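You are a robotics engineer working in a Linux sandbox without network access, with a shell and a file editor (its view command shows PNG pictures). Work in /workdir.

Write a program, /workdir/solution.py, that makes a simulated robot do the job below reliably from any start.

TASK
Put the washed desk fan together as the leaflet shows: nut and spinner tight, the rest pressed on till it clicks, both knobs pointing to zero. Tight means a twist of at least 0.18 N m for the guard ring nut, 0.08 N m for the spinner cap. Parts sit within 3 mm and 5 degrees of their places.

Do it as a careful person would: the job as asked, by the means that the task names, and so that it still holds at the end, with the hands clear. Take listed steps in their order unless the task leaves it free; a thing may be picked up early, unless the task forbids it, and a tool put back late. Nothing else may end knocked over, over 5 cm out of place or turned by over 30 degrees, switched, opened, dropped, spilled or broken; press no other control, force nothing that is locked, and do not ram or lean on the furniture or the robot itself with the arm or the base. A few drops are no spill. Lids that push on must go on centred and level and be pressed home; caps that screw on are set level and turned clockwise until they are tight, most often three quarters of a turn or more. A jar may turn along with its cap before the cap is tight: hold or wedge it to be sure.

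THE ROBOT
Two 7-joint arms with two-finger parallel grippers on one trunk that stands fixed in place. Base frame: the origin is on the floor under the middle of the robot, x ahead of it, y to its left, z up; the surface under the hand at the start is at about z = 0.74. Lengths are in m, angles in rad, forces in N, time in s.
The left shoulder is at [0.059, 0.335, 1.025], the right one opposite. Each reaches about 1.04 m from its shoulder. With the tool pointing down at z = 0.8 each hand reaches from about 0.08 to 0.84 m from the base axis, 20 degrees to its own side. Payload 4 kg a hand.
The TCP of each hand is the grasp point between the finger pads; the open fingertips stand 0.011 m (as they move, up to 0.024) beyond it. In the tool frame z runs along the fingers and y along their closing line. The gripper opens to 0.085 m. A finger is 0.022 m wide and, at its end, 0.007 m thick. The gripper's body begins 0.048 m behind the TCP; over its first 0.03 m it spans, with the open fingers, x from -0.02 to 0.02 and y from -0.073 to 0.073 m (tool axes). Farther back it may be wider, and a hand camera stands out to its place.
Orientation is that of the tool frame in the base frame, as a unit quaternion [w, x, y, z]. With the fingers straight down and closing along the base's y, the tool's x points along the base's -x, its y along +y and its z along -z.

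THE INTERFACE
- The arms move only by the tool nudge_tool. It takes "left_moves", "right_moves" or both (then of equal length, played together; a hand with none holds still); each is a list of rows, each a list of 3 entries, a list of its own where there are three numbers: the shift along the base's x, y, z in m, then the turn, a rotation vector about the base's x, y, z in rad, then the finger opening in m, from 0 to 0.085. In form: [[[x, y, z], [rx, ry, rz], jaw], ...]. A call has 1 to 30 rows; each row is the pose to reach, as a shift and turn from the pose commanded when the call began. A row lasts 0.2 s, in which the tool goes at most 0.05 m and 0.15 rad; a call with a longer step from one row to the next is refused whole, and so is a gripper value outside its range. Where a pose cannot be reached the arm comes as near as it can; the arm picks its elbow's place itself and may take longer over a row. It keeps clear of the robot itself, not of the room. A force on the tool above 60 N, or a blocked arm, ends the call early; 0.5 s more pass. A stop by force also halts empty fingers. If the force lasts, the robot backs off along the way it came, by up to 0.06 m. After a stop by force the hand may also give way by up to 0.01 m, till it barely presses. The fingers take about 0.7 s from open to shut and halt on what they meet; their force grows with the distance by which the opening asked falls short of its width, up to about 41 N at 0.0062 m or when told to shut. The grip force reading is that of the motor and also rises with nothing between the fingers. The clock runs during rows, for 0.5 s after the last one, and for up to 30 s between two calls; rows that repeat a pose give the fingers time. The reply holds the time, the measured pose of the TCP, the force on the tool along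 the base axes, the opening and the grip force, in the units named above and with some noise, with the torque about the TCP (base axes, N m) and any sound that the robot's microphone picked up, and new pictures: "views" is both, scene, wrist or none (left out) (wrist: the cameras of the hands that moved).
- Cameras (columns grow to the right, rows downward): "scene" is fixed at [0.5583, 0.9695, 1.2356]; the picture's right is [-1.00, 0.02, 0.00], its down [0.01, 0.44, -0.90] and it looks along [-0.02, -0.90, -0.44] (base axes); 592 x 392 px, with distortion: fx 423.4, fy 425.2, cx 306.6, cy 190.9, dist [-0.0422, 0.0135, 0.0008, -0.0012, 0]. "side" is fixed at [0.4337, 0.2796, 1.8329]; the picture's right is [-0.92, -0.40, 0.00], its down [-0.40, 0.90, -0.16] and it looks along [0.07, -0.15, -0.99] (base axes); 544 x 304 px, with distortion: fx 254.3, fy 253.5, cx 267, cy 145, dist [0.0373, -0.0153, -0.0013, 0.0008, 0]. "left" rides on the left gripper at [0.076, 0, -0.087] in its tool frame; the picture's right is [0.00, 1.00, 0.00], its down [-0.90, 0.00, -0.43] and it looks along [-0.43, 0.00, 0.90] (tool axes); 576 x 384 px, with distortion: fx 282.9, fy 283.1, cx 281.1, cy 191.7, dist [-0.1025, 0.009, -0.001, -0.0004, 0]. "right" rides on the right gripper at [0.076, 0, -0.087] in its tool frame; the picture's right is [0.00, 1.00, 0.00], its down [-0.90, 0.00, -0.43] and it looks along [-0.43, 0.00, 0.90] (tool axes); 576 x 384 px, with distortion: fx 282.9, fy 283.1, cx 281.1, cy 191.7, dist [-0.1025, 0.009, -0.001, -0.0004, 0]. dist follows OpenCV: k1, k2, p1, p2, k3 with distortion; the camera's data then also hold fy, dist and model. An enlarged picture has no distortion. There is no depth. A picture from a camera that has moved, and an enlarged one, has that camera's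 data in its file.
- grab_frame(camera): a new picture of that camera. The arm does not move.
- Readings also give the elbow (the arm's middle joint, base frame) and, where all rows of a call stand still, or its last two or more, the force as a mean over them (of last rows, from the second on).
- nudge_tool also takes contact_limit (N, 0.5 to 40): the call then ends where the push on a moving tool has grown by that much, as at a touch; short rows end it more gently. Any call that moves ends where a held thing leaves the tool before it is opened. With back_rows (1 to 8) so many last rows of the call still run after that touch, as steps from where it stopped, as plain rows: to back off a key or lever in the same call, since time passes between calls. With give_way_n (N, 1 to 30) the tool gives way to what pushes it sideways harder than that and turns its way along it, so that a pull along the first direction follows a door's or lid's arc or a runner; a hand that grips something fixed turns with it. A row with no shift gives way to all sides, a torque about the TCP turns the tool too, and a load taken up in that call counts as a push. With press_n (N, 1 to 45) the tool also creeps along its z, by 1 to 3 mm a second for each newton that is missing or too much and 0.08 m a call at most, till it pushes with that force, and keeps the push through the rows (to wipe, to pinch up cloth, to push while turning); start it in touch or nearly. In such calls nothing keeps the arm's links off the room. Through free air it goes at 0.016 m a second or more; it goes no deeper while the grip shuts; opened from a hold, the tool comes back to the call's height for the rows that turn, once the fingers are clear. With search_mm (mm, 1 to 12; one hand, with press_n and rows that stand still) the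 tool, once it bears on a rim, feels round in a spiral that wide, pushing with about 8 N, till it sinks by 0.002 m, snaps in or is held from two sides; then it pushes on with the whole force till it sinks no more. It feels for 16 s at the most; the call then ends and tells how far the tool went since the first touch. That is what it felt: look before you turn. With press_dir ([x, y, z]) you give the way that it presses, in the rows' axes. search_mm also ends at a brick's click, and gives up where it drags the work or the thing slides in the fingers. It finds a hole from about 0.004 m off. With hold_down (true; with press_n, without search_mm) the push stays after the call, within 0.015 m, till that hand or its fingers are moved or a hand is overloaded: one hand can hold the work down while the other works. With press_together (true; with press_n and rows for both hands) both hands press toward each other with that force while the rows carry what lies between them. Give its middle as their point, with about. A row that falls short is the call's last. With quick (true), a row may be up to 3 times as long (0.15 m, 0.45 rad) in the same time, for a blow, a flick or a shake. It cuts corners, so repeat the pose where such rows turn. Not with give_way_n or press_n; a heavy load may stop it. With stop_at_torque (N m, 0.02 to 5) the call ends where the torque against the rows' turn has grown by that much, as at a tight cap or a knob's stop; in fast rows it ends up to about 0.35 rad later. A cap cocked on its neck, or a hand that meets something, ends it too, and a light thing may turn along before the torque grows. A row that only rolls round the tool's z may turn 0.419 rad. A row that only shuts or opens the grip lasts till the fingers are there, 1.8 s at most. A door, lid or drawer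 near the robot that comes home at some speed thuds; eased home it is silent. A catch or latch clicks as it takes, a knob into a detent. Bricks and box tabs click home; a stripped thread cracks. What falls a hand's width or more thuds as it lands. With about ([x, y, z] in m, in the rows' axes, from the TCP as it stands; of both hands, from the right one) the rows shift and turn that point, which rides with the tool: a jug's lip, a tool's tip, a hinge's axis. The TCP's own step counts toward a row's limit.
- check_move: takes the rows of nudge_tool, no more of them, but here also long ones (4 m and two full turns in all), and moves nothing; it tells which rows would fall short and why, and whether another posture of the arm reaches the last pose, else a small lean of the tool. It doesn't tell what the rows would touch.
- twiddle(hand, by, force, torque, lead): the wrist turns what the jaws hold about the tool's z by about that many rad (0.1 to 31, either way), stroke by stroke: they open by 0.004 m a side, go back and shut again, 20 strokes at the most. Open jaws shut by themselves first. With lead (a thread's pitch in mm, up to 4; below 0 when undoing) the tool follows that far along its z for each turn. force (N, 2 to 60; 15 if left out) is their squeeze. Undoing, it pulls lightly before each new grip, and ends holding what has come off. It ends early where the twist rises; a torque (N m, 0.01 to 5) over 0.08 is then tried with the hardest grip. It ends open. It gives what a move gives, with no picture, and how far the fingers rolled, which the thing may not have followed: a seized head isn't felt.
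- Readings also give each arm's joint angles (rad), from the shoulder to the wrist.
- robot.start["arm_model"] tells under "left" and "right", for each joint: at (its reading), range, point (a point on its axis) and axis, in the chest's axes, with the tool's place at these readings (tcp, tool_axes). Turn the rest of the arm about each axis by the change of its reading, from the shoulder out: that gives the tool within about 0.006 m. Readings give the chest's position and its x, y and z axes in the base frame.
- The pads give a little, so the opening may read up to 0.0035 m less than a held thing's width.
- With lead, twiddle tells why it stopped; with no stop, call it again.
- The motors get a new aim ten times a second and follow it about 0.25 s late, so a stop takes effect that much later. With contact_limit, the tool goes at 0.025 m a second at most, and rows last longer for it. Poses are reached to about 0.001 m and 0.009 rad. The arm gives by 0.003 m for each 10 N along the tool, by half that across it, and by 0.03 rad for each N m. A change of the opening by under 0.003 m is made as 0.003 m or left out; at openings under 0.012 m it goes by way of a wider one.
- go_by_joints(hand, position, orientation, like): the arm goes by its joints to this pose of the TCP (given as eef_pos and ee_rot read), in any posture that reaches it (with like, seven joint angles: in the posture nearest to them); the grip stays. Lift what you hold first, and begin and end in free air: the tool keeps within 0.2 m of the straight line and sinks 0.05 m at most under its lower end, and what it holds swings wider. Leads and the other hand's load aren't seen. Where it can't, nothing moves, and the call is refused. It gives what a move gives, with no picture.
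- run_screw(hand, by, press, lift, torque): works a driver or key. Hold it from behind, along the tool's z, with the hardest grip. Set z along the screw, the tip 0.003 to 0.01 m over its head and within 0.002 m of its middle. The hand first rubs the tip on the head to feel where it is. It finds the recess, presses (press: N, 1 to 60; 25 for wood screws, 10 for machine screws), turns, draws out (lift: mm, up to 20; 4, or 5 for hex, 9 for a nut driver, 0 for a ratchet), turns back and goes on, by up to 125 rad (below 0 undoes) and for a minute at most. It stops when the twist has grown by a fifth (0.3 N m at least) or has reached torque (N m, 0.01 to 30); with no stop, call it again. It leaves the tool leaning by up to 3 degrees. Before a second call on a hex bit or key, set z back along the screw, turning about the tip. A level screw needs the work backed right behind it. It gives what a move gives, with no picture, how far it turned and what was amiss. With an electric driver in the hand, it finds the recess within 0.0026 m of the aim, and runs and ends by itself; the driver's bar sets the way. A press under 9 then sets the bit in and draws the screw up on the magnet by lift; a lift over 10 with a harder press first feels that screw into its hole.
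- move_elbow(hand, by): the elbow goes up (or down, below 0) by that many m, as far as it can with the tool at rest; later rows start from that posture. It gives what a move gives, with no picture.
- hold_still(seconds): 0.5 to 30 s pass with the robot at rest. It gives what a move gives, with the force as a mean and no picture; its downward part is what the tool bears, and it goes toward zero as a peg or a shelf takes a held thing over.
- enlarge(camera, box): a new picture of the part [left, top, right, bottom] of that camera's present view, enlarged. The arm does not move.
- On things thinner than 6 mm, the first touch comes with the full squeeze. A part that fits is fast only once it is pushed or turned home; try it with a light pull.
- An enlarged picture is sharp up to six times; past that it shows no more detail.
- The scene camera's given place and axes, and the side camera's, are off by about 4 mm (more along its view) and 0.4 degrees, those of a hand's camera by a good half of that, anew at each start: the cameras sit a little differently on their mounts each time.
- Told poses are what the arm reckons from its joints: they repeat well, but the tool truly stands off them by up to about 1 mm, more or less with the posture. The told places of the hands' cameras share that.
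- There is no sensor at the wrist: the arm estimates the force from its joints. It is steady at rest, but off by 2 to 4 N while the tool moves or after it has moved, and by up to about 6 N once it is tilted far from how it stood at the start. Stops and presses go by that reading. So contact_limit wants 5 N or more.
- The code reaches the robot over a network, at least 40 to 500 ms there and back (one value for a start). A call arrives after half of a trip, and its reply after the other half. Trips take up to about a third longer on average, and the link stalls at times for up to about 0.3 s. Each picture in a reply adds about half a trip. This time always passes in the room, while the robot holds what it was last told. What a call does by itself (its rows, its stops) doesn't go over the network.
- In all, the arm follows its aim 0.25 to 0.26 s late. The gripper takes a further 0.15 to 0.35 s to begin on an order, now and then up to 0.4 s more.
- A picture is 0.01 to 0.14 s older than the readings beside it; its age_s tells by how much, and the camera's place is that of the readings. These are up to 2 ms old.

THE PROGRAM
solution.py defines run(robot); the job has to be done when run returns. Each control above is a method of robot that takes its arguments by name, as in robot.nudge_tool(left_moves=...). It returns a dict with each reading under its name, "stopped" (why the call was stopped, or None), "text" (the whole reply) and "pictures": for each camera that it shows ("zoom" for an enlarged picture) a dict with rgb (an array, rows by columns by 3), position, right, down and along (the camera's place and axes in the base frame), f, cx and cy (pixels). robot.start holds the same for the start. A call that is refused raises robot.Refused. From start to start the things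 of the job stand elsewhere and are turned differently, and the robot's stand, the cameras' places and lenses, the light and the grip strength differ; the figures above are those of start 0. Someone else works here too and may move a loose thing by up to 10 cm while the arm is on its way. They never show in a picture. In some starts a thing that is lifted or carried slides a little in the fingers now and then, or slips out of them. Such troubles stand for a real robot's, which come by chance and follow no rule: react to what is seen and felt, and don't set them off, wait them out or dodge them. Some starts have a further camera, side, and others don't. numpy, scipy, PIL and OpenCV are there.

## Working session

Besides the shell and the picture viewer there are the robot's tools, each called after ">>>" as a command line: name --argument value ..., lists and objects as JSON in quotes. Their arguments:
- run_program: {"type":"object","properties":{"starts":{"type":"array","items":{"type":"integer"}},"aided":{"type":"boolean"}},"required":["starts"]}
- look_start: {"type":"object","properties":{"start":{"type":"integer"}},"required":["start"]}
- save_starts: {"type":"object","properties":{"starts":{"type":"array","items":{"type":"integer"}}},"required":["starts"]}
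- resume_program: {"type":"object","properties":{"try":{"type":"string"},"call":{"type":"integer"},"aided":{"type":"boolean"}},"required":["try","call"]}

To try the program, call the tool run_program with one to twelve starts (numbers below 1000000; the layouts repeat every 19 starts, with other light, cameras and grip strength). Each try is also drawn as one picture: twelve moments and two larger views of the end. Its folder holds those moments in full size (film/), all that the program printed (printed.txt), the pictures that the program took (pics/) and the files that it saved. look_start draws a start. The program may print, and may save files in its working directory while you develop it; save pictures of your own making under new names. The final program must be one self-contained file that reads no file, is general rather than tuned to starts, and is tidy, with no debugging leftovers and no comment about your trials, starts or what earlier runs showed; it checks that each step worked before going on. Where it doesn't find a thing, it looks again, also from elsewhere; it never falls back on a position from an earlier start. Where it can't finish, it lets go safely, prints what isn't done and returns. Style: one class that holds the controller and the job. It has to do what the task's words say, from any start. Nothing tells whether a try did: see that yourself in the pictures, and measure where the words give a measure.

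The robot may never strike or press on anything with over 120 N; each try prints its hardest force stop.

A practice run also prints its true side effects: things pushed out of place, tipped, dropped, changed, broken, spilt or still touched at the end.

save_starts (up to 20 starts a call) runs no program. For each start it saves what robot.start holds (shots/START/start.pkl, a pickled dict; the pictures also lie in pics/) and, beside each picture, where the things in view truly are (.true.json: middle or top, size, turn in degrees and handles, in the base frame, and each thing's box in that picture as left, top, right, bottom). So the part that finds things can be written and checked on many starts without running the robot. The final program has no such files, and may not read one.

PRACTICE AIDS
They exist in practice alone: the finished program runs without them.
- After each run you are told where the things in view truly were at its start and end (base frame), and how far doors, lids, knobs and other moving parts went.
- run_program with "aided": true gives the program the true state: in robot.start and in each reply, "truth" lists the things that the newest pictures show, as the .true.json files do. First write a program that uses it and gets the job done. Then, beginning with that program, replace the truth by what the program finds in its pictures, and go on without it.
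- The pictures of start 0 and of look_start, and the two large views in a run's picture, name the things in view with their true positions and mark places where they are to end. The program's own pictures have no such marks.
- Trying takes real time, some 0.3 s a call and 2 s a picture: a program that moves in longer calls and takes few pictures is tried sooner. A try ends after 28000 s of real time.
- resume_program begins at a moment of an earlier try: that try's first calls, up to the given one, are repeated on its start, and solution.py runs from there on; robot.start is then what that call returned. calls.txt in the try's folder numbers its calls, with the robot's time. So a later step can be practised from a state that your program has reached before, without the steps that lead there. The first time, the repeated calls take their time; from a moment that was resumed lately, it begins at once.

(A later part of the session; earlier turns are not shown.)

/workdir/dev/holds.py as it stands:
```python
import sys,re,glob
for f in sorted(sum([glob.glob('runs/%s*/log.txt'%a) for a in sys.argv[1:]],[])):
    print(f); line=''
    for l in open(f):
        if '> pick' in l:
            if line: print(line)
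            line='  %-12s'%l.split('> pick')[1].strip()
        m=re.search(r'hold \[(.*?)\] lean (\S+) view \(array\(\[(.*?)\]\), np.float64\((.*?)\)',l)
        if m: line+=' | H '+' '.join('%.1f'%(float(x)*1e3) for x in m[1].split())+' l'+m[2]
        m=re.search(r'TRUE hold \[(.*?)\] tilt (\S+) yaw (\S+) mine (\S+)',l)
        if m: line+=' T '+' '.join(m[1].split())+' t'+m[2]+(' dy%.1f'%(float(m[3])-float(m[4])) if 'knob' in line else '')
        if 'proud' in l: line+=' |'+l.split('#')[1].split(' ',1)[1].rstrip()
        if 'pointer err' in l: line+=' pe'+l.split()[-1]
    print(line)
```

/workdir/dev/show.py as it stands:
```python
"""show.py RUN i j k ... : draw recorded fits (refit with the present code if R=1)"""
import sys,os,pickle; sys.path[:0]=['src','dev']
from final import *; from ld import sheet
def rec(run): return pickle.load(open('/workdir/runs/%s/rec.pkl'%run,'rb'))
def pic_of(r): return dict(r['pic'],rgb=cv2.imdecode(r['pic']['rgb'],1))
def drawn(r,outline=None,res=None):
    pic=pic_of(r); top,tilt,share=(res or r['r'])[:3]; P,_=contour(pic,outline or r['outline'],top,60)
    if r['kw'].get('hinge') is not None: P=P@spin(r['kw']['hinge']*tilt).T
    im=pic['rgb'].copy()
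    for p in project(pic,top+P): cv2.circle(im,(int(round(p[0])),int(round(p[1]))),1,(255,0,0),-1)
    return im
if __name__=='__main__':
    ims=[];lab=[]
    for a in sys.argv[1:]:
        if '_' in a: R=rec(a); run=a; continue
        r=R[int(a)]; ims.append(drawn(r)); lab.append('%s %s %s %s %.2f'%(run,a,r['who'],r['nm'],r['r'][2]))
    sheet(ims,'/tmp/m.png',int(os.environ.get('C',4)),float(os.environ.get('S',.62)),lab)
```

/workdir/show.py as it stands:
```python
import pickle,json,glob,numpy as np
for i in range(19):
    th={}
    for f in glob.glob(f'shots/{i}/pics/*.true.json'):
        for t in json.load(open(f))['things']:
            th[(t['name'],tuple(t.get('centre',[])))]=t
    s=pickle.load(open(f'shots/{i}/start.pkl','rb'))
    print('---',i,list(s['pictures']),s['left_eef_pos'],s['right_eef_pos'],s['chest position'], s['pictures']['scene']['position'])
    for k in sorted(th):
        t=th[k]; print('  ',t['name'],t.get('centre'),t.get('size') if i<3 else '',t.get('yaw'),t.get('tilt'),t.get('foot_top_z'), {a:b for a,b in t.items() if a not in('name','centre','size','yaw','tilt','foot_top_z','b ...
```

>>> run_program --starts '[2,4,7,9,10,11,12,13,14,15,16,17]' --aided true

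```text
start 2: the program ran to its end; ended at 1127 s after 502 calls; force stops 0; side effects: none; picture: runs/017_start2/film.png
truly, at the start (base frame, m): desk fan base middle [0.725, 0.142, 0.835], turned -111.0 degrees; rear fan guard middle [0.735, 0.466, 0.762], turned -178.0 degrees; fan rotor middle [0.583, -0.118, 0.758], turned -160.0 degrees; speed knob middle [0.608, 0.498, 0.752], turned -80.0 degrees; timer knob middle [0.614, 0.35, 0.752], turned -11.0 degrees; guard ring nut middle [0.75, 0.332, 0.751], turned -60.0 degrees; spinner cap middle [0.552, -0.27, 0.752], turned 116.0 degrees; front fan guard middle [0.724, -0.198, 0.771], turned -90.0 degrees; hub cover middle [0.539, 0.321, 0.753], turned 97.0 degrees; fan drying tray middle [0.673, 0.431, 0.745], turned -88.0 degrees; fan drying tray middle [0.663, -0.167, 0.745], turned -90.0 degrees
truly, at the end (base frame, m): desk fan base middle [0.617, 0.081, 0.835], turned -112.0 degrees; rear fan guard middle [0.644, 0.07, 0.888], turned 151.0 degrees; fan rotor middle [0.645, 0.071, 0.906], turned -150.0 degrees; speed knob middle [0.572, 0.142, 0.779], turned -109.0 degrees; timer knob middle [0.543, 0.068, 0.779], turned -112.0 degrees; guard ring nut middle [0.645, 0.07, 0.88], turned 176.0 degrees; spinner cap middle [0.645, 0.07, 0.928], turned 63.0 degrees; front fan guard middle [0.644, 0.07, 0.928], turned -63.0 degrees; hub cover middle [0.644, 0.07, 0.957], turned 72.0 degrees; fan drying tray middle [0.673, 0.431, 0.745], turned -88.0 degrees
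Trouble: the front guard slipped out of the fingers.
The fan is assembled.

start 4: the program ran to its end; ended at 790 s after 404 calls; force stops 0; side effects: none; picture: runs/017_start4/film.png
truly, at the start (base frame, m): desk fan base middle [0.604, 0.082, 0.835], turned -89.0 degrees; rear fan guard middle [0.633, 0.421, 0.762], turned -178.0 degrees; fan rotor middle [0.503, -0.154, 0.758], turned -162.0 degrees; speed knob middle [0.438, 0.372, 0.752], turned -2.0 degrees; timer knob middle [0.548, 0.215, 0.748], turned 87.0 degrees; guard ring nut middle [0.529, 0.31, 0.751], turned -88.0 degrees; spinner cap middle [0.473, -0.313, 0.752], turned -108.0 degrees; front fan guard middle [0.642, -0.237, 0.771], turned -92.0 degrees; hub cover middle [0.509, 0.484, 0.753], turned 105.0 degrees; fan drying tray middle [0.582, -0.204, 0.745], turned -92.0 degrees; fan drying tray middle [0.572, 0.386, 0.745], turned -88.0 degrees
truly, at the end (base frame, m): desk fan base middle [0.605, 0.082, 0.835], turned -91.0 degrees; rear fan guard middle [0.636, 0.081, 0.888], turned 151.0 degrees; fan rotor middle [0.635, 0.082, 0.906], turned -147.0 degrees; speed knob middle [0.542, 0.124, 0.779], turned -91.0 degrees; timer knob middle [0.54, 0.044, 0.779], turned -92.0 degrees; guard ring nut middle [0.635, 0.082, 0.88], turned -135.0 degrees; spinner cap middle [0.482, -0.312, 0.752], turned -105.0 degrees; front fan guard middle [0.642, -0.237, 0.771], turned -91.0 degrees; hub cover middle [0.509, 0.484, 0.753], turned 105.0 degrees; fan drying tray middle [0.582, -0.204, 0.745], turned -91.0 degrees; fan drying tray middle [0.572, 0.386, 0.745], turned -88.0 degrees; green toddler t-shirt middle [0.6, 0.669, 0.762], its own corners (two of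 the hem, then the upper outer ends) [[0.645, 0.613, 0.756], [0.614, 0.616, 0.741], [0.629, 0.673, 0.741], [0.496, 0.616, 0.741]], the middle of its top edge [0.584, 0.704, 0.744], 23% lying open; carousel parts tray middle [0.707, -0.14, 0.515], turned -90.0 degrees
Trouble: the fingers did not close on the spinner.
Trouble: the fingers did not close on the spinner.
Trouble: the fingers did not close on the spinner.
Trouble: the fingers did not close on the spinner.
Trouble: the fingers did not close on the spinner.
Giving up: one step failed again and again.
eback (most recent call last):
  File "solution.py", line 1157, in run
    try: s.run()
         ~~~~~^^
  File "solution.py", line 1092, in run
    self.park(hand)
    ~~~~~~~~~^^^^^^
  File "solution.py", line 544, in park
    self.travel(hand, spot, attitude(heading(hand, spot), .2))
    ~~~~~~~~~~~^^^^^^^^^^^^^^^^^^^^^^^^^^^^^^^^^^^^^^^^^^^^^^^
  File "solution.py", line 534, in travel
    self.glide(hand, near)
    ~~~~~~~~~~^^^^^^^^^^^^
  File "solution.py", line 504, in glide
    raise RuntimeError(f'the {hand} hand was stopped: {stopped}')
RuntimeError: the right hand was stopped: stopped in row 3 (right hand): the held thing left the tool; the commanded pose is now the measured one

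start 7: the program ran to its end; ended at 1135 s after 484 calls; force stops 0; side effects: none; picture: runs/017_start7/film.png
truly, at the start (base frame, m): desk fan base middle [0.646, -0.004, 0.835], turned 39.0 degrees; rear fan guard middle [0.637, 0.351, 0.762], turned 177.0 degrees; fan rotor middle [0.493, -0.255, 0.758], turned -156.0 degrees; speed knob middle [0.481, 0.396, 0.752], turned -151.0 degrees; timer knob middle [0.599, 0.213, 0.752], turned 152.0 degrees; guard ring nut middle [0.531, 0.219, 0.751], turned -89.0 degrees; spinner cap middle [0.471, -0.374, 0.752], turned -86.0 degrees; front fan guard middle [0.639, -0.324, 0.771], turned -86.0 degrees; hub cover middle [0.438, 0.291, 0.753], turned 94.0 degrees; fan drying tray middle [0.575, 0.294, 0.745], turned -89.0 degrees; fan drying tray middle [0.576, -0.297, 0.745], turned -86.0 degrees
truly, at the end (base frame, m): desk fan base middle [0.585, 0.015, 0.835], turned 36.0 degrees; rear fan guard middle [0.567, 0.039, 0.888], turned 146.0 degrees; fan rotor middle [0.568, 0.039, 0.906], turned -127.0 degrees; speed knob middle [0.591, -0.06, 0.779], turned 37.0 degrees; timer knob middle [0.655, -0.013, 0.779], turned 37.0 degrees; guard ring nut middle [0.567, 0.039, 0.88], turned -110.0 degrees; spinner cap middle [0.567, 0.039, 0.928], turned -39.0 degrees; front fan guard middle [0.567, 0.039, 0.928], turned -43.0 degrees; hub cover middle [0.567, 0.039, 0.957], turned 65.0 degrees; green toddler t-shirt middle [0.599, 0.57, 0.762], its own corners (two of the hem, then the upper outer ends) [[0.645, 0.514, 0.756], [0.613, 0.517, 0.741], [0.628, 0.573, 0.741], [0.496, 0.516, 0.741]], the middle of its top edge [0.584, 0.604, 0.744], 23% lying open; fan drying tray middle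 [0.576, -0.297, 0.745], turned -86.0 degrees; fan drying tray middle [0.575, 0.294, 0.745], turned -89.0 degrees
truly, parts that move: red gift box right front ear turns from 90 (shut) to 0 (open) degrees: -0 at the start, -0 to -0 on the way, -0 at the end
The fan is assembled.

start 9: the program ran to its end; ended at 513 s after 275 calls; force stops 0; side effects: none; picture: runs/017_start9/film.png
truly, at the start (base frame, m): desk fan base middle [0.515, -0.078, 0.835], turned -73.0 degrees; rear fan guard middle [0.537, 0.267, 0.762], turned 178.0 degrees; fan rotor middle [0.396, -0.295, 0.758], turned -161.0 degrees; speed knob middle [0.385, 0.314, 0.752], turned -67.0 degrees; timer knob middle [0.561, 0.155, 0.752], turned 91.0 degrees; guard ring nut middle [0.465, 0.075, 0.747], turned 50.0 degrees; spinner cap middle [0.359, -0.454, 0.752], turned -58.0 degrees; front fan guard middle [0.535, -0.378, 0.771], turned -91.0 degrees; hub cover middle [0.349, 0.136, 0.753], turned -178.0 degrees; fan drying tray middle [0.475, -0.345, 0.745], turned -91.0 degrees; fan drying tray middle [0.473, 0.236, 0.745], turned -92.0 degrees
truly, at the end (base frame, m): desk fan base middle [0.515, -0.078, 0.835], turned -73.0 degrees; rear fan guard middle [0.537, 0.267, 0.762], turned 178.0 degrees; fan rotor middle [0.396, -0.295, 0.758], turned -161.0 degrees; speed knob middle [0.385, 0.314, 0.752], turned -67.0 degrees; timer knob middle [0.561, 0.155, 0.752], turned 91.0 degrees; guard ring nut middle [0.465, 0.075, 0.747], turned 50.0 degrees; spinner cap middle [0.359, -0.454, 0.752], turned -58.0 degrees; front fan guard middle [0.535, -0.378, 0.771], turned -91.0 degrees; hub cover middle [0.349, 0.136, 0.753], turned -178.0 degrees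; green toddler t-shirt middle [0.5, 0.519, 0.762], its own corners (two of the hem, then the upper outer ends) [[0.545, 0.463, 0.756], [0.513, 0.466, 0.741], [0.528, 0.523, 0.741], [0.396, 0.466, 0.741]], the middle of its top edge [0.484, 0.554, 0.744], 23% lying open; fan drying tray middle [0.475, -0.345, 0.745], turned -91.0 degrees; fan drying tray middle [0.473, 0.236, 0.745], turned -92.0 degrees
Trouble: the rear guard was not found.
Trouble: the rear guard was not found.
Trouble: the rear guard was not found.
Trouble: the rear guard was not found.
Trouble: the rear guard was not found.
Giving up: one step failed again and again.
Not done: speed knob, timer knob, rear guard, ring nut, rotor, spinner, front guard, hub cover.

start 10: the program ran to its end; ended at 1142 s after 498 calls; force stops 0; side effects: none; picture: runs/017_start10/film.png
truly, at the start (base frame, m): desk fan base middle [0.601, 0.031, 0.835], turned 91.0 degrees; rear fan guard middle [0.632, 0.368, 0.762], turned 178.0 degrees; fan rotor middle [0.494, -0.207, 0.758], turned -164.0 degrees; speed knob middle [0.516, 0.418, 0.752], turned -67.0 degrees; timer knob middle [0.512, 0.25, 0.752], turned 73.0 degrees; guard ring nut middle [0.53, 0.165, 0.747], turned 178.0 degrees; spinner cap middle [0.494, -0.35, 0.752], turned -145.0 degrees; front fan guard middle [0.63, -0.294, 0.771], turned -94.0 degrees; hub cover middle [0.45, 0.307, 0.753], turned -9.0 degrees; fan drying tray middle [0.571, -0.259, 0.745], turned -94.0 degrees; fan drying tray middle [0.568, 0.338, 0.745], turned -92.0 degrees
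truly, at the end (base frame, m): desk fan base middle [0.6, 0.03, 0.835], turned 89.0 degrees; rear fan guard middle [0.571, 0.03, 0.888], turned 148.0 degrees; fan rotor middle [0.57, 0.031, 0.906], turned -149.0 degrees; speed knob middle [0.664, -0.011, 0.779], turned 90.0 degrees; timer knob middle [0.665, 0.069, 0.779], turned 89.0 degrees; guard ring nut middle [0.57, 0.03, 0.88], turned 63.0 degrees; spinner cap middle [0.57, 0.03, 0.928], turned -122.0 degrees; front fan guard middle [0.571, 0.03, 0.928], turned -65.0 degrees; hub cover middle [0.571, 0.03, 0.957], turned -38.0 degrees; fan drying tray middle [0.568, 0.338, 0.745], turned -92.0 degrees; green toddler t-shirt middle [0.6, 0.619, 0.762], its own corners (two of the hem, then the upper outer ends) [[0.645, 0.563, 0.756], [0.614, 0.566, 0.741], [0.629, 0.623, 0.741], [0.496, 0.566, 0.741]], the middle of its top edge [0.584, 0.654, 0.744], 23% lying open; fan drying tray middle [0.571, -0.259, 0.745], turned -94.0 degrees
Trouble: the fingers did not close on the spinner.
The fan is assembled.

start 11: the program ran to its end; ended at 978 s after 459 calls; force stops 0; side effects: none; picture: runs/017_start11/film.png
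truly, at the start (base frame, m): desk fan base middle [0.586, -0.024, 0.835], turned -90.0 degrees; rear fan guard middle [0.592, 0.247, 0.762], turned 174.0 degrees; fan rotor middle [0.481, -0.266, 0.758], turned 178.0 degrees; speed knob middle [0.389, 0.246, 0.752], turned 101.0 degrees; timer knob middle [0.513, 0.133, 0.752], turned 139.0 degrees; guard ring nut middle [0.603, 0.111, 0.751], turned -26.0 degrees; spinner cap middle [0.427, -0.397, 0.752], turned 155.0 degrees; front fan guard middle [0.583, -0.391, 0.771], turned -112.0 degrees; hub cover middle [0.391, 0.129, 0.753], turned -17.0 degrees; fan drying tray middle [0.537, -0.34, 0.745], turned -112.0 degrees; fan drying tray middle [0.526, 0.221, 0.745], turned -96.0 degrees
truly, at the end (base frame, m): desk fan base middle [0.587, -0.022, 0.835], turned -94.0 degrees; rear fan guard middle [0.617, -0.025, 0.888], turned 126.0 degrees; fan rotor middle [0.617, -0.024, 0.906], turned -154.0 degrees; speed knob middle [0.526, 0.022, 0.779], turned -94.0 degrees; timer knob middle [0.52, -0.057, 0.779], turned -93.0 degrees; spinner cap middle [0.617, -0.024, 0.928], turned -149.0 degrees; front fan guard middle [0.617, -0.025, 0.928], turned -83.0 degrees; hub cover middle [0.617, -0.025, 0.957], turned -17.0 degrees; green toddler t-shirt middle [0.55, 0.519, 0.762], its own corners (two of the hem, then the upper outer ends) [[0.595, 0.463, 0.756], [0.563, 0.466, 0.741], [0.578, 0.523, 0.741], [0.446, 0.466, 0.741]], the middle of its top edge [0.534, 0.554, 0.744], 23% lying open; fan drying tray middle [0.537, -0.34, 0.745], turned -112.0 degrees; fan drying tray middle [0.526, 0.221, 0.745], turned -96.0 degrees
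The fan is assembled.

start 12: the program ran to its end; ended at 798 s after 445 calls; force stops 0; side effects: none; picture: runs/017_start12/film.png
truly, at the start (base frame, m): desk fan base middle [0.581, 0.07, 0.835], turned -108.0 degrees; rear fan guard middle [0.585, 0.363, 0.762], turned -180.0 degrees; fan rotor middle [0.445, -0.151, 0.758], turned -170.0 degrees; speed knob middle [0.418, 0.224, 0.752], turned -104.0 degrees; timer knob middle [0.471, 0.254, 0.752], turned 147.0 degrees; guard ring nut middle [0.638, 0.229, 0.751], turned -87.0 degrees; spinner cap middle [0.395, -0.262, 0.752], turned -100.0 degrees; front fan guard middle [0.57, -0.253, 0.771], turned -100.0 degrees; hub cover middle [0.385, 0.313, 0.753], turned 144.0 degrees; fan drying tray middle [0.522, 0.33, 0.745], turned -90.0 degrees; fan drying tray middle [0.515, -0.212, 0.745], turned -100.0 degrees
truly, at the end (base frame, m): desk fan base middle [0.581, 0.07, 0.835], turned -108.0 degrees; rear fan guard middle [0.609, 0.06, 0.888], turned 152.0 degrees; fan rotor middle [0.445, -0.151, 0.758], turned -170.0 degrees; speed knob middle [0.532, 0.128, 0.779], turned -108.0 degrees; timer knob middle [0.507, 0.052, 0.779], turned -107.0 degrees; guard ring nut middle [0.608, 0.058, 0.89], turned -104.0 degrees; spinner cap middle [0.395, -0.262, 0.752], turned -100.0 degrees; front fan guard middle [0.57, -0.253, 0.771], turned -100.0 degrees; hub cover middle [0.385, 0.313, 0.753], turned 144.0 degrees; fan drying tray middle [0.522, 0.33, 0.745], turned -90.0 degrees; green toddler t-shirt middle [0.549, 0.62, 0.762], its own corners (two of the hem, then the upper outer ends) [[0.595, 0.564, 0.756], [0.563, 0.567, 0.741], [0.578, 0.623, 0.741], [0.446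, 0.566, 0.741]], the middle of its top edge [0.534, 0.654, 0.744], 23% lying open; fan drying tray middle [0.515, -0.212, 0.745], turned -100.0 degrees
Trouble: the ring nut slipped out of the fingers.
Trouble: the ring nut was not found.
Trouble: the ring nut was not found.
Trouble: the ring nut was not found.
Trouble: the ring nut was not found.
Giving up: one step failed again and again.
Not done: ring nut, rotor, spinner, front guard, hub cover.

start 13: the program ran to its end; ended at 1088 s after 479 calls; force stops 0; side effects: none; picture: runs/017_start13/film.png
truly, at the start (base frame, m): desk fan base middle [0.658, -0.016, 0.835], turned -90.0 degrees; rear fan guard middle [0.675, 0.326, 0.762], turned -33.0 degrees; fan rotor middle [0.537, -0.263, 0.758], turned -151.0 degrees; speed knob middle [0.51, 0.371, 0.752], turned -114.0 degrees; timer knob middle [0.577, 0.179, 0.752], turned -111.0 degrees; guard ring nut middle [0.622, 0.118, 0.747], turned 95.0 degrees; spinner cap middle [0.507, -0.405, 0.752], turned 156.0 degrees; front fan guard middle [0.689, -0.319, 0.771], turned -81.0 degrees; hub cover middle [0.507, 0.21, 0.753], turned -90.0 degrees; fan drying tray middle [0.622, 0.28, 0.745], turned -90.0 degrees; fan drying tray middle [0.624, -0.298, 0.745], turned -81.0 degrees
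truly, at the end (base frame, m): desk fan base middle [0.597, -0.029, 0.835], turned -93.0 degrees; rear fan guard middle [0.628, -0.03, 0.888], turned -36.0 degrees; fan rotor middle [0.627, -0.03, 0.906], turned -123.0 degrees; speed knob middle [0.535, 0.015, 0.779], turned -91.0 degrees; timer knob middle [0.531, -0.065, 0.779], turned -95.0 degrees; guard ring nut middle [0.627, -0.03, 0.88], turned -21.0 degrees; spinner cap middle [0.627, -0.03, 0.928], turned 176.0 degrees; front fan guard middle [0.628, -0.03, 0.928], turned -52.0 degrees; hub cover middle [0.628, -0.03, 0.957], turned -104.0 degrees; green toddler t-shirt middle [0.649, 0.57, 0.762], its own corners (two of the hem, then the upper outer ends) [[0.695, 0.514, 0.756], [0.663, 0.517, 0.741], [0.678, 0.573, 0.741], [0.546, 0.516, 0.741]], the middle of its top edge [0.634, 0.604, 0.744], 23% lying open; fan drying tray middle [0.624, -0.298, 0.745], turned -81.0 degrees; fan drying tray middle [0.622, 0.28, 0.745], turned -90.0 degrees
The fan is assembled.

start 14: the program did not end by itself; ended at 41 s after 18 calls; force stops 0; side effects: none; picture: runs/017_start14/film.png
truly, at the start (base frame, m): desk fan base middle [0.657, 0.071, 0.835], turned 87.0 degrees; rear fan guard middle [0.688, 0.421, 0.762], turned 178.0 degrees; fan rotor middle [0.552, -0.126, 0.758], turned -170.0 degrees; speed knob middle [0.512, 0.469, 0.752], turned 128.0 degrees; timer knob middle [0.558, 0.223, 0.748], turned 95.0 degrees; guard ring nut middle [0.552, 0.356, 0.751], turned 95.0 degrees; spinner cap middle [0.533, -0.268, 0.752], turned -178.0 degrees; front fan guard middle [0.677, -0.229, 0.771], turned -100.0 degrees; hub cover middle [0.488, 0.288, 0.753], turned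 9.0 degrees; fan drying tray middle [0.622, -0.187, 0.745], turned -100.0 degrees; fan drying tray middle [0.624, 0.39, 0.745], turned -92.0 degrees
truly, at the end (base frame, m): desk fan base middle [0.657, 0.071, 0.835], turned 87.0 degrees; rear fan guard middle [0.688, 0.421, 0.762], turned 178.0 degrees; fan rotor middle [0.552, -0.126, 0.758], turned -170.0 degrees; speed knob middle [0.512, 0.469, 0.752], turned 128.0 degrees; timer knob middle [0.558, 0.223, 0.748], turned 95.0 degrees; guard ring nut middle [0.552, 0.356, 0.751], turned 95.0 degrees; spinner cap middle [0.533, -0.268, 0.752], turned -178.0 degrees; front fan guard middle [0.677, -0.229, 0.771], turned -100.0 degrees; hub cover middle [0.488, 0.288, 0.753], turned 9.0 degrees; fan drying tray middle [0.624, 0.39, 0.745], turned -92.0 degrees

start 15: the program ran to its end; ended at 1195 s after 527 calls; force stops 0; side effects: none; picture: runs/017_start15/film.png
truly, at the start (base frame, m): desk fan base middle [0.711, 0.096, 0.835], turned 170.0 degrees; rear fan guard middle [0.689, 0.393, 0.762], turned -180.0 degrees; fan rotor middle [0.551, -0.123, 0.758], turned -163.0 degrees; speed knob middle [0.557, 0.46, 0.752], turned -102.0 degrees; timer knob middle [0.654, 0.253, 0.752], turned 154.0 degrees; guard ring nut middle [0.531, 0.362, 0.751], turned 26.0 degrees; spinner cap middle [0.516, -0.24, 0.752], turned -93.0 degrees; front fan guard middle [0.689, -0.209, 0.771], turned -93.0 degrees; hub cover middle [0.512, 0.289, 0.753], turned -90.0 degrees; fan drying tray middle [0.626, 0.36, 0.745], turned -90.0 degrees; fan drying tray middle [0.629, -0.175, 0.745], turned -93.0 degrees
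truly, at the end (base frame, m): desk fan base middle [0.623, 0.084, 0.835], turned 165.0 degrees; rear fan guard middle [0.615, 0.055, 0.888], turned 150.0 degrees; fan rotor middle [0.615, 0.055, 0.906], turned -149.0 degrees; speed knob middle [0.679, 0.135, 0.779], turned 164.0 degrees; timer knob middle [0.601, 0.156, 0.779], turned 163.0 degrees; guard ring nut middle [0.615, 0.055, 0.88], turned -21.0 degrees; spinner cap middle [0.615, 0.055, 0.928], turned -61.0 degrees; front fan guard middle [0.615, 0.055, 0.928], turned -64.0 degrees; hub cover middle [0.615, 0.055, 0.957], turned -103.0 degrees; fan drying tray middle [0.626, 0.36, 0.745], turned -90.0 degrees; green toddler t-shirt middle [0.649, 0.67, 0.762], its own corners (two of the hem, then the upper outer ends) [[0.695, 0.614, 0.756], [0.663, 0.617, 0.741], [0.678, 0.673, 0.741], [0.546, 0.616, 0.741]], the middle of its top edge [0.634, 0.704, 0.744], 23% lying open
The fan is assembled.

start 16: the program ran to its end; ended at 1198 s after 517 calls; force stops 0; side effects: none; picture: runs/017_start16/film.png
truly, at the start (base frame, m): desk fan base middle [0.542, 0.13, 0.835], turned 91.0 degrees; rear fan guard middle [0.533, 0.472, 0.762], turned -176.0 degrees; fan rotor middle [0.379, -0.11, 0.758], turned -156.0 degrees; speed knob middle [0.338, 0.469, 0.752], turned -164.0 degrees; timer knob middle [0.507, 0.336, 0.752], turned 135.0 degrees; guard ring nut middle [0.487, 0.258, 0.747], turned -109.0 degrees; spinner cap middle [0.516, -0.065, 0.752], turned -35.0 degrees; front fan guard middle [0.525, -0.18, 0.771], turned -86.0 degrees; hub cover middle [0.362, 0.384, 0.753], turned 88.0 degrees; fan drying tray middle [0.472, 0.434, 0.745], turned -86.0 degrees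; fan drying tray middle [0.462, -0.153, 0.745], turned -86.0 degrees; green toddler t-shirt middle [0.5, 0.719, 0.762], its own corners (two of the hem, then the upper outer ends) [[0.546, 0.663, 0.756], [0.514, 0.666, 0.741], [0.529, 0.723, 0.741], [0.396, 0.666, 0.741]], the middle of its top edge [0.484, 0.754, 0.744], 23% lying open; desk fan leaflet middle [0.826, 0.238, 0.873], turned -109.0 degrees
truly, at the end (base frame, m): desk fan base middle [0.542, 0.129, 0.835], turned 88.0 degrees; rear fan guard middle [0.512, 0.13, 0.888], turned 137.0 degrees; fan rotor middle [0.512, 0.131, 0.906], turned -143.0 degrees; speed knob middle [0.604, 0.087, 0.779], turned 88.0 degrees; timer knob middle [0.607, 0.167, 0.779], turned 88.0 degrees; guard ring nut middle [0.512, 0.13, 0.88], turned 152.0 degrees; spinner cap middle [0.512, 0.13, 0.928], turned -61.0 degrees; front fan guard middle [0.512, 0.13, 0.928], turned -58.0 degrees; hub cover middle [0.512, 0.13, 0.957], turned 48.0 degrees; fan drying tray middle [0.472, 0.434, 0.745], turned -86.0 degrees; green toddler t-shirt middle [0.5, 0.719, 0.762], its own corners (two of the hem, then the upper outer ends) [[0.546, 0.663, 0.756], [0.514, 0.666, 0.741], [0.529, 0.723, 0.741], [0.396, 0.666, 0.741]], the middle of its top edge [0.484, 0.754, 0.744], 23% lying open
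Trouble: the rear guard slipped out of the fingers.
Trouble: the rear guard slipped out of the fingers.
The fan is assembled.

start 17: the program did not end by itself; ended at 88 s after 48 calls; force stops 0; side effects: none; picture: runs/017_start17/film.png
truly, at the start (base frame, m): desk fan base middle [0.607, -0.022, 0.835], turned -88.0 degrees; rear fan guard middle [0.637, 0.326, 0.762], turned 178.0 degrees; fan rotor middle [0.5, -0.257, 0.758], turned -166.0 degrees; speed knob middle [0.464, 0.384, 0.752], turned -166.0 degrees; timer knob middle [0.634, 0.125, 0.748], turned -166.0 degrees; guard ring nut middle [0.574, 0.204, 0.751], turned -89.0 degrees; spinner cap middle [0.449, -0.407, 0.752], turned -20.0 degrees; front fan guard middle [0.632, -0.352, 0.771], turned -96.0 degrees; hub cover middle [0.454, 0.318, 0.753], turned -98.0 degrees; fan drying tray middle [0.574, -0.314, 0.745], turned -96.0 degrees; fan drying tray middle [0.572, 0.296, 0.745], turned -92.0 degrees
truly, at the end (base frame, m): desk fan base middle [0.607, -0.022, 0.835], turned -88.0 degrees; rear fan guard middle [0.637, 0.326, 0.762], turned 178.0 degrees; fan rotor middle [0.5, -0.257, 0.758], turned -166.0 degrees; speed knob middle [0.464, 0.384, 0.752], turned -166.0 degrees; timer knob middle [0.634, 0.125, 0.748], turned -166.0 degrees; guard ring nut middle [0.574, 0.204, 0.751], turned -89.0 degrees; spinner cap middle [0.449, -0.407, 0.752], turned -20.0 degrees; front fan guard middle [0.632, -0.352, 0.771], turned -96.0 degrees; hub cover middle [0.454, 0.318, 0.753], turned -98.0 degrees; fan drying tray middle [0.574, -0.314, 0.745], turned -96.0 degrees; green toddler t-shirt middle [0.6, 0.569, 0.762], its own corners (two of the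 hem, then the upper outer ends) [[0.645, 0.513, 0.756], [0.614, 0.516, 0.741], [0.628, 0.573, 0.741], [0.496, 0.516, 0.741]], the middle of its top edge [0.584, 0.604, 0.744], 23% lying open; fan drying tray middle [0.572, 0.296, 0.745], turned -92.0 degrees
```

```bash
cd /workdir; ls runs/017_start14 runs/017_start17; cat runs/017_start14/printed.txt | tail -3; tail -2 runs/017_start17/calls.txt; dmesg 2>/dev/null | tail -5; cat /sys/fs/cgroup/memory.events 2>/dev/null; free -m; tail -qn1 runs/017*/log.txt; df -h /workdir | tail -1
```

```text
runs/017_start14:
calls.txt
film
film.png
pics
printed.txt
solution.py

runs/017_start17:
calls.txt
film
film.png
pics
printed.txt
solution.py
47 86.2 s nudge_tool
48 88.2 s nudge_tool
               total        used        free      shared  buff/cache   available
Mem:            3984         316        3717          13         151        3668
Swap:              0           0           0
1141.8 #498 cpu 31
 977.6 #459 cpu 30
 798.2 #445 cpu 92
1087.5 #479 cpu 31
1194.7 #527 cpu 31
1198.3 #517 cpu 46
1126.6 #502 cpu 33
 789.5 #404 cpu 34
1135.1 #484 cpu 32
 513.1 #275 cpu 103
/dev/vda        252G  2.4G   79G   3% /
```

```bash
cd /workdir && for n in 2 12 16; do echo == $n; grep -B9 "slipped out" runs/017_start$n/log.txt | cut -c1-170; done; python3 dev/holds.py 017_start2 017_start12 017_start16
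```

```text
== 2
 954.7 #393       . right [ 0.7179 -0.1985  0.8203] F [-1.0, 1.2, -1.3] Tz -0.21 gap 0.0603 q7 0.168 {'contact_limit': 10}  
 956.1 #394       . right [ 0.7182 -0.1986  0.8175] F [0.9, 1.8, -1.0] Tz -0.12 gap 0.0603 q7 0.164 {'contact_limit': 10}  
 957.5 #395       . right [ 0.7174 -0.1996  0.8145] F [-0.4, 2.3, -0.2] Tz -0.03 gap 0.0603 q7 0.173 {'contact_limit': 10}  
 959.5 #396       . right [ 0.7174 -0.1993  0.8147] F [0.6, 2.0, -0.7] Tz -0.05 gap 0.0466 q7 0.173   
 959.5 #396 > check_hold
 959.5 #397     fit[67] check_hold front guard [ 0.7232 -0.1982  0.7965] d [-0.8 -0.3 -2.7] tilt -0.030 share 0.94
 959.5 #397   hold [0.0018 0.     0.0168] lean 0.303 view (array([0.0002, 0.0001, 0.0192]), np.float64(0.33315014017821903))
 959.5 #397   TRUE hold [ 1.9  0.1 16.5] tilt 0 yaw -90.0 mine -90.0
 961.5 #398       . right [ 0.7177 -0.1989  0.8648] F [0.3, 1.0, -0.6] Tz -0.05 gap 0.0337 q7 0.169   STOP stopped in row 5 (right hand): the held thing left the tool; th
 961.5 #398 !! pick RuntimeError('the front guard slipped out of the fingers')
== 12
 376.5 #224       . left [0.6374 0.2291 0.8255] F [2.0, 0.2, -0.6] Tz -0.02 gap 0.0443 q7 -0.18   
 376.5 #224 > sight_place ring nut
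 378.4 #225       . left [0.6372 0.2285 0.9798] F [0.1, 0.8, -1.1] Tz -0.03 gap 0.0443 q7 -0.131   
 380.4 #226       . left [0.5545 0.087  0.9789] F [1.1, -0.4, -0.2] Tz 0.04 gap 0.0443 q7 -0.197   
 380.4 #227     fit[41] sight_place boss [0.609  0.0606 0.888 ] d [-0.3  0.8  0. ] tilt 0.000 share 0.79
 380.4 #227   axis [0.609  0.0606] yaw -108.2
 380.4 #227 > insert ring nut
 382.1 #228       . left [0.609  0.0612 0.9758] F [-0.4, 0.8, 0.2] Tz 0.02 gap 0.0443 q7 -0.162   
 384.2 #229       . left [0.609  0.06   0.9365] F [2.4, -0.4, 0.8] Tz 0.11 gap 0.0336 q7 -0.178 {'contact_limit': 10}  STOP stopped in row 2 (left hand): the held thing l
 384.2 #229 !! insert RuntimeError('the ring nut slipped out of the fingers')
== 16
 328.7 #174       . left [0.5004 0.5435 0.7998] F [0.3, -0.1, 2.3] Tz 0.23 gap 0.016 q7 0.194 {'contact_limit': 10}  
 330.1 #175       . left [0.5003 0.5449 0.7967] F [0.3, 0.7, 1.6] Tz 0.13 gap 0.016 q7 0.195 {'contact_limit': 10}  
 331.6 #176       . left [0.5006 0.5439 0.7933] F [-0.6, 0.9, 0.8] Tz 0.08 gap 0.016 q7 0.202 {'contact_limit': 10}  
 333.3 #177       . left [0.5007 0.5439 0.7933] F [-0.3, 1.2, 0.9] Tz 0.1 gap 0.0036 q7 0.202   
 333.3 #177 > check_hold
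 333.3 #178     fit[33] check_hold rear guard [0.5313 0.4724 0.7809] d [-1.   0.3  0.9] tilt 0.001 share 0.79
 333.3 #178   hold [0.0002 0.0785 0.0133] lean 0.000 view (array([-0.0006,  0.0778,  0.0124]), np.float64(-0.0014285659449252575))
 333.3 #178   TRUE hold [-0.2 78.4 13.3] tilt 0 yaw -177.0 mine -90.0
 335.4 #179       . left [0.5001 0.5442 0.8437] F [0.3, 0.0, 0.0] Tz 0.04 gap 0.0 q7 0.183   STOP stopped in row 5 (left hand): the held thing left the tool; the commande
 335.4 #179 !! pick RuntimeError('the rear guard slipped out of the fingers')
--
 403.9 #214       . left [0.4977 0.5509 0.7992] F [0.4, -0.1, 1.6] Tz 0.15 gap 0.016 q7 -0.262 {'contact_limit': 10}  
 405.3 #215       . left [0.4983 0.551  0.7973] F [0.3, 0.4, 2.0] Tz 0.08 gap 0.016 q7 -0.262 {'contact_limit': 10}  
 406.9 #216       . left [0.4974 0.5512 0.793 ] F [0.5, -0.9, 1.8] Tz 0.11 gap 0.016 q7 -0.271 {'contact_limit': 10}  
 408.5 #217       . left [0.4977 0.5513 0.7934] F [1.2, -1.0, 2.4] Tz 0.12 gap 0.0036 q7 -0.272   
 408.5 #217 > check_hold
 408.5 #218     fit[38] check_hold rear guard [0.5288 0.4796 0.7808] d [-1.3 -0.2  0.6] tilt -0.001 share 0.81
 408.5 #218   hold [0.0003 0.0785 0.0129] lean 0.007 view (array([-0.0009,  0.0782,  0.0123]), np.float64(0.007822978899850879))
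 408.5 #218   TRUE hold [-0.5 77.9 13.2] tilt 0 yaw -177.0 mine -90.0
 410.5 #219       . left [0.4977 0.5513 0.8436] F [0.0, -0.1, -0.8] Tz 0.02 gap 0.0 q7 -0.234   STOP stopped in row 4 (left hand): the held thing left the tool; the comma
 410.5 #219 !! pick RuntimeError('the rear guard slipped out of the fingers')
runs/017_start12/log.txt
  speed knob   | H -0.8 0.0 10.8 l-0.000 T -0.4 0.1 10.5 t0 dy2.3 | H -0.8 0.0 10.8 l-0.000 T -0.5 0.1 11.3 t0 dy0.5 |  proud 1.5 off [0.3 0.3] pe0.8 pe0.8
  timer knob   | H 0.4 0.0 11.3 l-0.004 T 1.4 -0.8 11. t0 dy-0.7 | H 0.4 0.0 11.3 l-0.004 T 1.4 0.2 11.1 t2 dy0.9 |  proud 1.9 off [0.4 0.5] pe0.9 pe0.8
  rear guard   | H 0.4 78.5 12.9 l-0.003 T 1.9 77.7 13.6 t0 | H 0.4 78.5 12.9 l-0.003 T 2.1 77.9 13.6 t0 |  proud -0.3 off [-0.3  0.5]
  ring nut     | H 0.4 0.0 17.4 l0.002 T 0.7 -0.2 17.5 t0
  ring nut    
  ring nut    
  ring nut    
  ring nut    
runs/017_start16/log.txt
  speed knob   | H 0.1 0.0 16.2 l0.003 T 0.6 0.4 15.8 t0 dy-0.1 | H 0.1 0.0 16.2 l0.003 T 0.9 -0.2 15.5 t0 dy-0.7 |  proud 1.4 off [ 0.4 -0.2] pe-0.2 pe-0.3
  timer knob   | H 0.4 0.0 11.4 l0.000 T 0.7 0.6 11.1 t0 dy0.3 | H 0.4 0.0 11.4 l0.000 T 0.3 0.3 10.9 t0 dy0.0 |  proud 1.6 off [ 0.3 -0.5] pe0.2
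  rear guard   | H 0.2 78.5 13.3 l0.000 T -0.2 78.4 13.3 t0
  rear guard   | H 0.3 78.5 12.9 l0.007 T -0.5 77.9 13.2 t0
  rear guard   | H -0.4 78.5 13.8 l0.001 T 1.8 78.1 13.9 t0 | H -0.9 78.6 15.5 l0.011 T 2.3 77.5 15.1 t0 |  proud -1.9 off [-1.1  0. ]
  ring nut     | H -0.2 0.0 11.3 l0.003 T -0.9 0.4 11.5 t0 | H -0.2 0.0 11.3 l0.003 T -0. 0.5 11.2 t0 |  proud -0.2 off [0.1 0.2]
  rotor        | H 0.3 0.0 14.0 l0.001 T 0.5 -0.1 14.2 t0 | H 0.3 0.0 14.0 l0.001 T 0.3 0.4 14.7 t0 |  proud 0.2 off [0.5 0. ]
  spinner      | H 0.3 0.0 11.0 l-0.001 T -0.4 0. 11.3 t0 | H -0.5 0.0 10.1 l-0.028 T 0.6 0.1 9.5 t0 |  proud -0.2 off [-0.1 -0.5]
  front guard  | H 0.5 0.0 13.4 l0.004 T 0.6 0.6 14. t0 | H 0.5 0.0 13.4 l0.004 T 0.3 -0. 13.5 t1 |  proud 2.0 off [ 0.4 -0.1]
  hub cover    | H 0.6 0.0 12.5 l-0.002 T 0.9 -0. 12.7 t0 | H 6.0 0.0 15.3 l0.147 T 2.1 -0.1 17.6 t0 |  proud 4.1 off [ 2.6 -2.4]
runs/017_start2/log.txt
  speed knob   | H 0.3 0.0 11.8 l0.007 T 0.1 0.2 11.6 t0 dy0.1 | H 0.3 0.0 11.8 l0.007 T -0.4 -0.7 12.2 t0 dy3.1 |  proud 1.8 off [ 0.4 -0.3] pe2.9 pe2.8
  timer knob   | H 0.7 0.0 11.2 l-0.002 T 0.4 -0.1 10.8 t0 dy-0.4 | H 0.7 0.0 11.2 l-0.002 T 0.8 0.3 11.3 t0 dy-0.7 |  proud 1.8 off [0.1 0. ] pe-0.2 pe-0.1
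  rear guard   | H -0.8 78.5 13.4 l-0.001 T -1.3 77.5 13.5 t0 | H -0.8 78.5 13.4 l-0.001 T -1. 78.3 12.8 t0 |  proud -0.9 off [-0.2  0.4]
  ring nut     | H 0.3 0.0 11.1 l0.004 T 0.4 -0.1 11.1 t0 | H 0.3 0.0 11.1 l0.004 T 0.9 -0.1 10.7 t0 |  proud -0.2 off [0.3 0.4]
  rotor        | H 1.0 0.0 16.5 l0.147 T 1. 0.5 16.5 t0 | H 0.4 0.3 16.0 l0.141 T 0.4 0.6 16. t0 |  proud 0.4 off [ 0.4 -0.2]
  spinner      | H 1.1 0.0 12.3 l0.153 T 0.3 -0.1 12.5 t1 | H 1.1 0.0 12.3 l0.153 T 0.6 0. 12. t0 |  proud 0.3 off [ 0.3 -0.2]
  front guard  | H 1.8 0.0 16.8 l0.303 T 1.9 0.1 16.5 t0
  front guard  | H 1.7 0.0 16.1 l0.300 T 1.6 0.4 15.8 t0 | H 1.7 0.0 16.1 l0.300 T 1.4 0.3 16.8 t0 |  proud 2.2 off [-0.  -0.1]
  hub cover    | H -0.6 0.0 13.2 l-0.000 T 0.1 -0.2 13.3 t0 | H -0.6 0.0 13.2 l-0.000 T -0.7 0.1 14.5 t0 |  proud 2.8 off [ 0.5 -0.2]
```

```bash
cd /workdir && for n in 4 10; do echo == $n; grep -B4 "did not close" runs/017_start$n/log.txt | cut -c1-170 | head -12; grep "plan lean" runs/017_start$n/log.txt | tail -6;  done; grep -v '      \. ' runs/017_start9/log.txt | head -30 | cut -c1-150; grep "check_hold hub" runs/017_start16/log.txt;  grep "check_hold speed" runs/017_start2/log.txt; grep -h -B1 "> check_hold" runs/01[57]*/log.txt | grep -o "gap [0-9.]*" | sort | uniq -c | tr '\n' ' '
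```

```text
== 4
 645.3 #306       . right [ 0.4699 -0.3123  0.7847] F [0.1, 0.0, 1.7] Tz 0.25 gap 0.0403 q7 -0.003 {'contact_limit': 10}  
 646.5 #307       . right [ 0.4702 -0.3122  0.7808] F [0.0, 0.0, 0.4] Tz 0.15 gap 0.0403 q7 -0.003 {'contact_limit': 10}  
 647.7 #308       . right [ 0.4701 -0.3132  0.7788] F [-1.3, -0.8, -1.7] Tz 0.16 gap 0.0403 q7 0.0 {'contact_limit': 10}  
 649.1 #309       . right [ 0.4718 -0.3132  0.7842] F [-3.0, -1.7, 10.8] Tz 0.11 gap 0.0 q7 -0.003   
 649.1 #309 !! pick RuntimeError('the fingers did not close on the spinner')
--
 681.8 #331       . right [ 0.4711 -0.3134  0.7843] F [-0.1, -1.4, 0.5] Tz 0.23 gap 0.04 q7 -0.026 {'contact_limit': 10}  
 683.0 #332       . right [ 0.4717 -0.3136  0.7813] F [-1.1, -0.3, 1.1] Tz 0.18 gap 0.04 q7 -0.024 {'contact_limit': 10}  
 684.2 #333       . right [ 0.4708 -0.3135  0.7784] F [0.0, 0.7, -0.8] Tz 0.08 gap 0.04 q7 -0.024 {'contact_limit': 10}  
 685.8 #334       . right [ 0.4722 -0.3131  0.7838] F [-2.6, -0.5, 10.6] Tz -0.06 gap 0.0 q7 -0.026   
 685.8 #334 !! pick RuntimeError('the fingers did not close on the spinner')
--
 596.6 #271   plan lean 0.15 twist 0.04 top [0.0007 0.     0.0158]
 635.6 #300   plan lean 0.15 twist -0.04 top [0.0005 0.     0.0188]
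 671.5 #325   plan lean 0.15 twist -0.04 top [0.0005 0.     0.0188]
 706.3 #348   plan lean 0.15 twist -0.04 top [0.0005 0.     0.0188]
 740.6 #371   plan lean 0.15 twist -0.04 top [0.0005 0.     0.0188]
 774.5 #394   plan lean 0.15 twist -0.04 top [0.0005 0.     0.0188]
== 10
 784.1 #333       . right [ 0.4945 -0.3495  0.7776] F [2.5, 3.4, -0.3] Tz -0.04 gap 0.0403 q7 1.021 {'contact_limit': 10}  
 785.5 #334       . right [ 0.4938 -0.3501  0.7743] F [0.2, 2.8, 0.4] Tz 0.03 gap 0.0403 q7 1.005 {'contact_limit': 10}  
 787.0 #335       . right [ 0.4939 -0.3493  0.7705] F [0.9, 2.7, 0.5] Tz -0.09 gap 0.0403 q7 1.002 {'contact_limit': 10}  
 788.6 #336       . right [ 0.4939 -0.3493  0.7706] F [0.9, 2.5, 0.3] Tz -0.09 gap 0.0 q7 1.002   
 788.6 #336 !! pick RuntimeError('the fingers did not close on the spinner')
 404.9 #216   plan lean 0.00 twist 1.49 top [0.    0.    0.011]
 723.4 #297   plan lean 0.00 twist 0.04 top [0.     0.     0.0141]
 770.6 #327   plan lean 0.00 twist 1.20 top [0.     0.     0.0111]
 813.6 #350   plan lean 0.00 twist 0.02 top [0.     0.     0.0111]
 977.5 #398   plan lean 0.00 twist 0.04 top [0.     0.     0.0131]
1063.0 #450   plan lean 0.00 twist -0.05 top [0.     0.     0.0127]
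   0.0 #0 > survey
  35.8 #17   trays [(array([0.472, 0.236]), -0.01745329238474369), (array([ 0.478, -0.346]), -0.01745329238474369)]
  35.8 #17 > find_fan
  51.2 #25     fit[0] see_dials disc [ 0.4399 -0.0601  0.77  ] d [-0.  -2.2  0. ] tilt 0.000 share 1.00
  51.2 #26     fit[1] see_dials disc [ 0.4627 -0.1357  0.77  ] d [-1.3 -1.5  0. ] tilt 0.000 share 1.00
  51.2 #26   axis [ 0.5423 -0.0705] yaw -73.2
  51.2 #26 > calibrate
  60.0 #32     fit[2] locate rear guard [0.5381 0.2683 0.78  ] d [0.1 0.3 0. ] tilt 0.000 share 0.38
  60.0 #32 > survey 0.46
  93.0 #48   trays [(array([0.472, 0.236]), -0.01745329238474369), (array([ 0.478, -0.346]), -0.01745329238474369)]
 100.0 #52     fit[3] locate rear guard [0.5381 0.2682 0.78  ] d [0.1 0.2 0. ] tilt 0.000 share 0.39
 100.0 #52 > survey 0.6
 132.0 #68   trays [(array([0.472, 0.236]), -0.01745329238474369), (array([ 0.478, -0.346]), -0.01745329238474369)]
 139.2 #72     fit[4] locate rear guard [0.5379 0.2679 0.78  ] d [-0.1 -0.1  0. ] tilt 0.000 share 0.36
 139.2 #72 !! calibrate RuntimeError('the rear guard was not found')
 139.2 #72 > recover
 143.7 #74 > find_fan
 155.8 #82     fit[5] see_dials disc [ 0.4399 -0.0601  0.77  ] d [ 0.  -2.5  0. ] tilt 0.000 share 1.00
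 155.8 #83     fit[6] see_dials disc [ 0.4628 -0.1355  0.77  ] d [ 0.6 -1.1  0. ] tilt 0.000 share 1.00
 155.8 #83   axis [ 0.5422 -0.0702] yaw -73.1
 155.8 #83 > calibrate
 155.8 #83 > survey 0.46
 184.7 #97   trays [(array([0.472, 0.236]), -0.01745329238474369), (array([ 0.478, -0.346]), -0.01745329238474369)]
 191.9 #101     fit[7] locate rear guard [0.5383 0.2684 0.78  ] d [0.3 0.4 0. ] tilt 0.000 share 0.38
 191.9 #101 > survey 0.6
 224.4 #117   trays [(array([0.472, 0.236]), -0.01745329238474369), (array([ 0.478, -0.346]), -0.01745329238474369)]
 231.7 #121     fit[8] locate rear guard [0.5384 0.2681 0.78  ] d [0.4 0.1 0. ] tilt 0.000 share 0.40
 231.7 #121 !! calibrate RuntimeError('the rear guard was not found')
 231.7 #121 > recover
 236.2 #123 > find_fan
1147.8 #496     fit[80] check_hold hub cover [0.3611 0.385  0.7622] d [0.3 0.1 0. ] tilt -0.024 share 0.97
1158.7 #503     fit[82] check_hold hub cover [0.5176 0.1277 0.9813] d [ 4.9 -2.9 -2.8] tilt -0.173 share 0.83
 202.5 #109     fit[23] check_hold speed knob [0.6076 0.4988 0.7599] d [-0.6  0.8 -1.4] tilt 0.013 share 0.95
 218.9 #116     fit[25] check_hold speed knob [0.5683 0.1419 0.8071] d [ 0.   0.5 -0.8] tilt -0.026 share 0.91
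 297.2 #160     fit[30] check_hold speed knob [0.6131 0.3497 0.7604] d [ 0.  -0.  -0.7] tilt -0.004 share 0.97
 314.7 #167     fit[32] check_hold speed knob [0.5403 0.0673 0.8066] d [ 0.1  0.5 -1. ] tilt -0.036 share 0.97
      2 gap 0.002       2 gap 0.0022       2 gap 0.0025       4 gap 0.0027       2 gap 0.0028       4 gap 0.0029       2 gap 0.0032       2 gap 0.0033       2 gap 0.0035       6 gap 0.0036       2 gap 0.0037       1 gap 0.0248       1 gap 0.0252       2 gap 0.0253       1 gap 0.0264       2 gap 0.0266       1 gap 0.0269       6 gap 0.0272       4 gap 0.0273       2 gap 0.0274      20 gap 0.0275      16 gap 0.0276       9 gap 0.0277       6 gap 0.0278      10 gap 0.0281       2 gap 0.0352       2 gap 0.0367       2 gap 0.0372       2 gap 0.0374       6 gap 0.0375       4 gap 0.0376       2 gap 0.0377       2 gap 0.038       4 gap 0.0381       1 gap 0.0443       2 gap 0.0447       4 gap 0.0448       2 gap 0.0452       2 gap 0.0453       2 gap 0.0454       4 gap 0.0455       4 gap 0.0456       2 gap 0.0459       4 gap 0.046       2 gap 0.0462       6 gap 0.0464       4 gap 0.0465       1 gap 0.0466       1 gap 0.0467       2 gap 0.0471       4 gap 0.0472       7 gap 0.0473       3 gap 0.0474       6 gap 0.0476       5 gap 0.0477       2 gap 0.0479       4 gap 0.048       2 gap 0.0481 
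```

```bash
cd /workdir && grep -E "(pick|locate) spinner" runs/017_start10/log.txt runs/017_start4/log.txt | grep fit | cut -c1-150| head -7; C=3 S=.75 python3 dev/show.py 017_start9 2 017_start16 80 82 017_start2 23 25 017_start4 53
```

```text
runs/017_start10/log.txt: 770.6 #327     fit[54] locate spinner [ 0.4944 -0.3497  0.76  ] d [0.4 0.3 0. ] tilt 0.000 share 1.00
runs/017_start10/log.txt: 777.5 #330     fit[55] pick spinner [ 0.4941 -0.3497  0.76  ] d [-0.3  0.1  0. ] tilt 0.000 share 1.00
runs/017_start10/log.txt: 813.6 #350     fit[57] locate spinner [ 0.4846 -0.2951  0.76  ] d [-1.4 -1.1  0. ] tilt 0.000 share 1.00
runs/017_start10/log.txt: 819.0 #353     fit[58] pick spinner [ 0.4846 -0.2955  0.76  ] d [-0.  -0.4  0. ] tilt 0.000 share 1.00
runs/017_start4/log.txt: 635.6 #300     fit[53] locate spinner [ 0.4735 -0.3125  0.76  ] d [-0.5 -0.5  0. ] tilt 0.000 share 0.97
runs/017_start4/log.txt: 639.7 #303     fit[54] pick spinner [ 0.4734 -0.3125  0.76  ] d [-0.1 -0.   0. ] tilt 0.000 share 1.00
runs/017_start4/log.txt: 671.5 #325     fit[56] locate spinner [ 0.4745 -0.3134  0.76  ] d [ 0.5 -1.4  0. ] tilt 0.000 share 0.98
```

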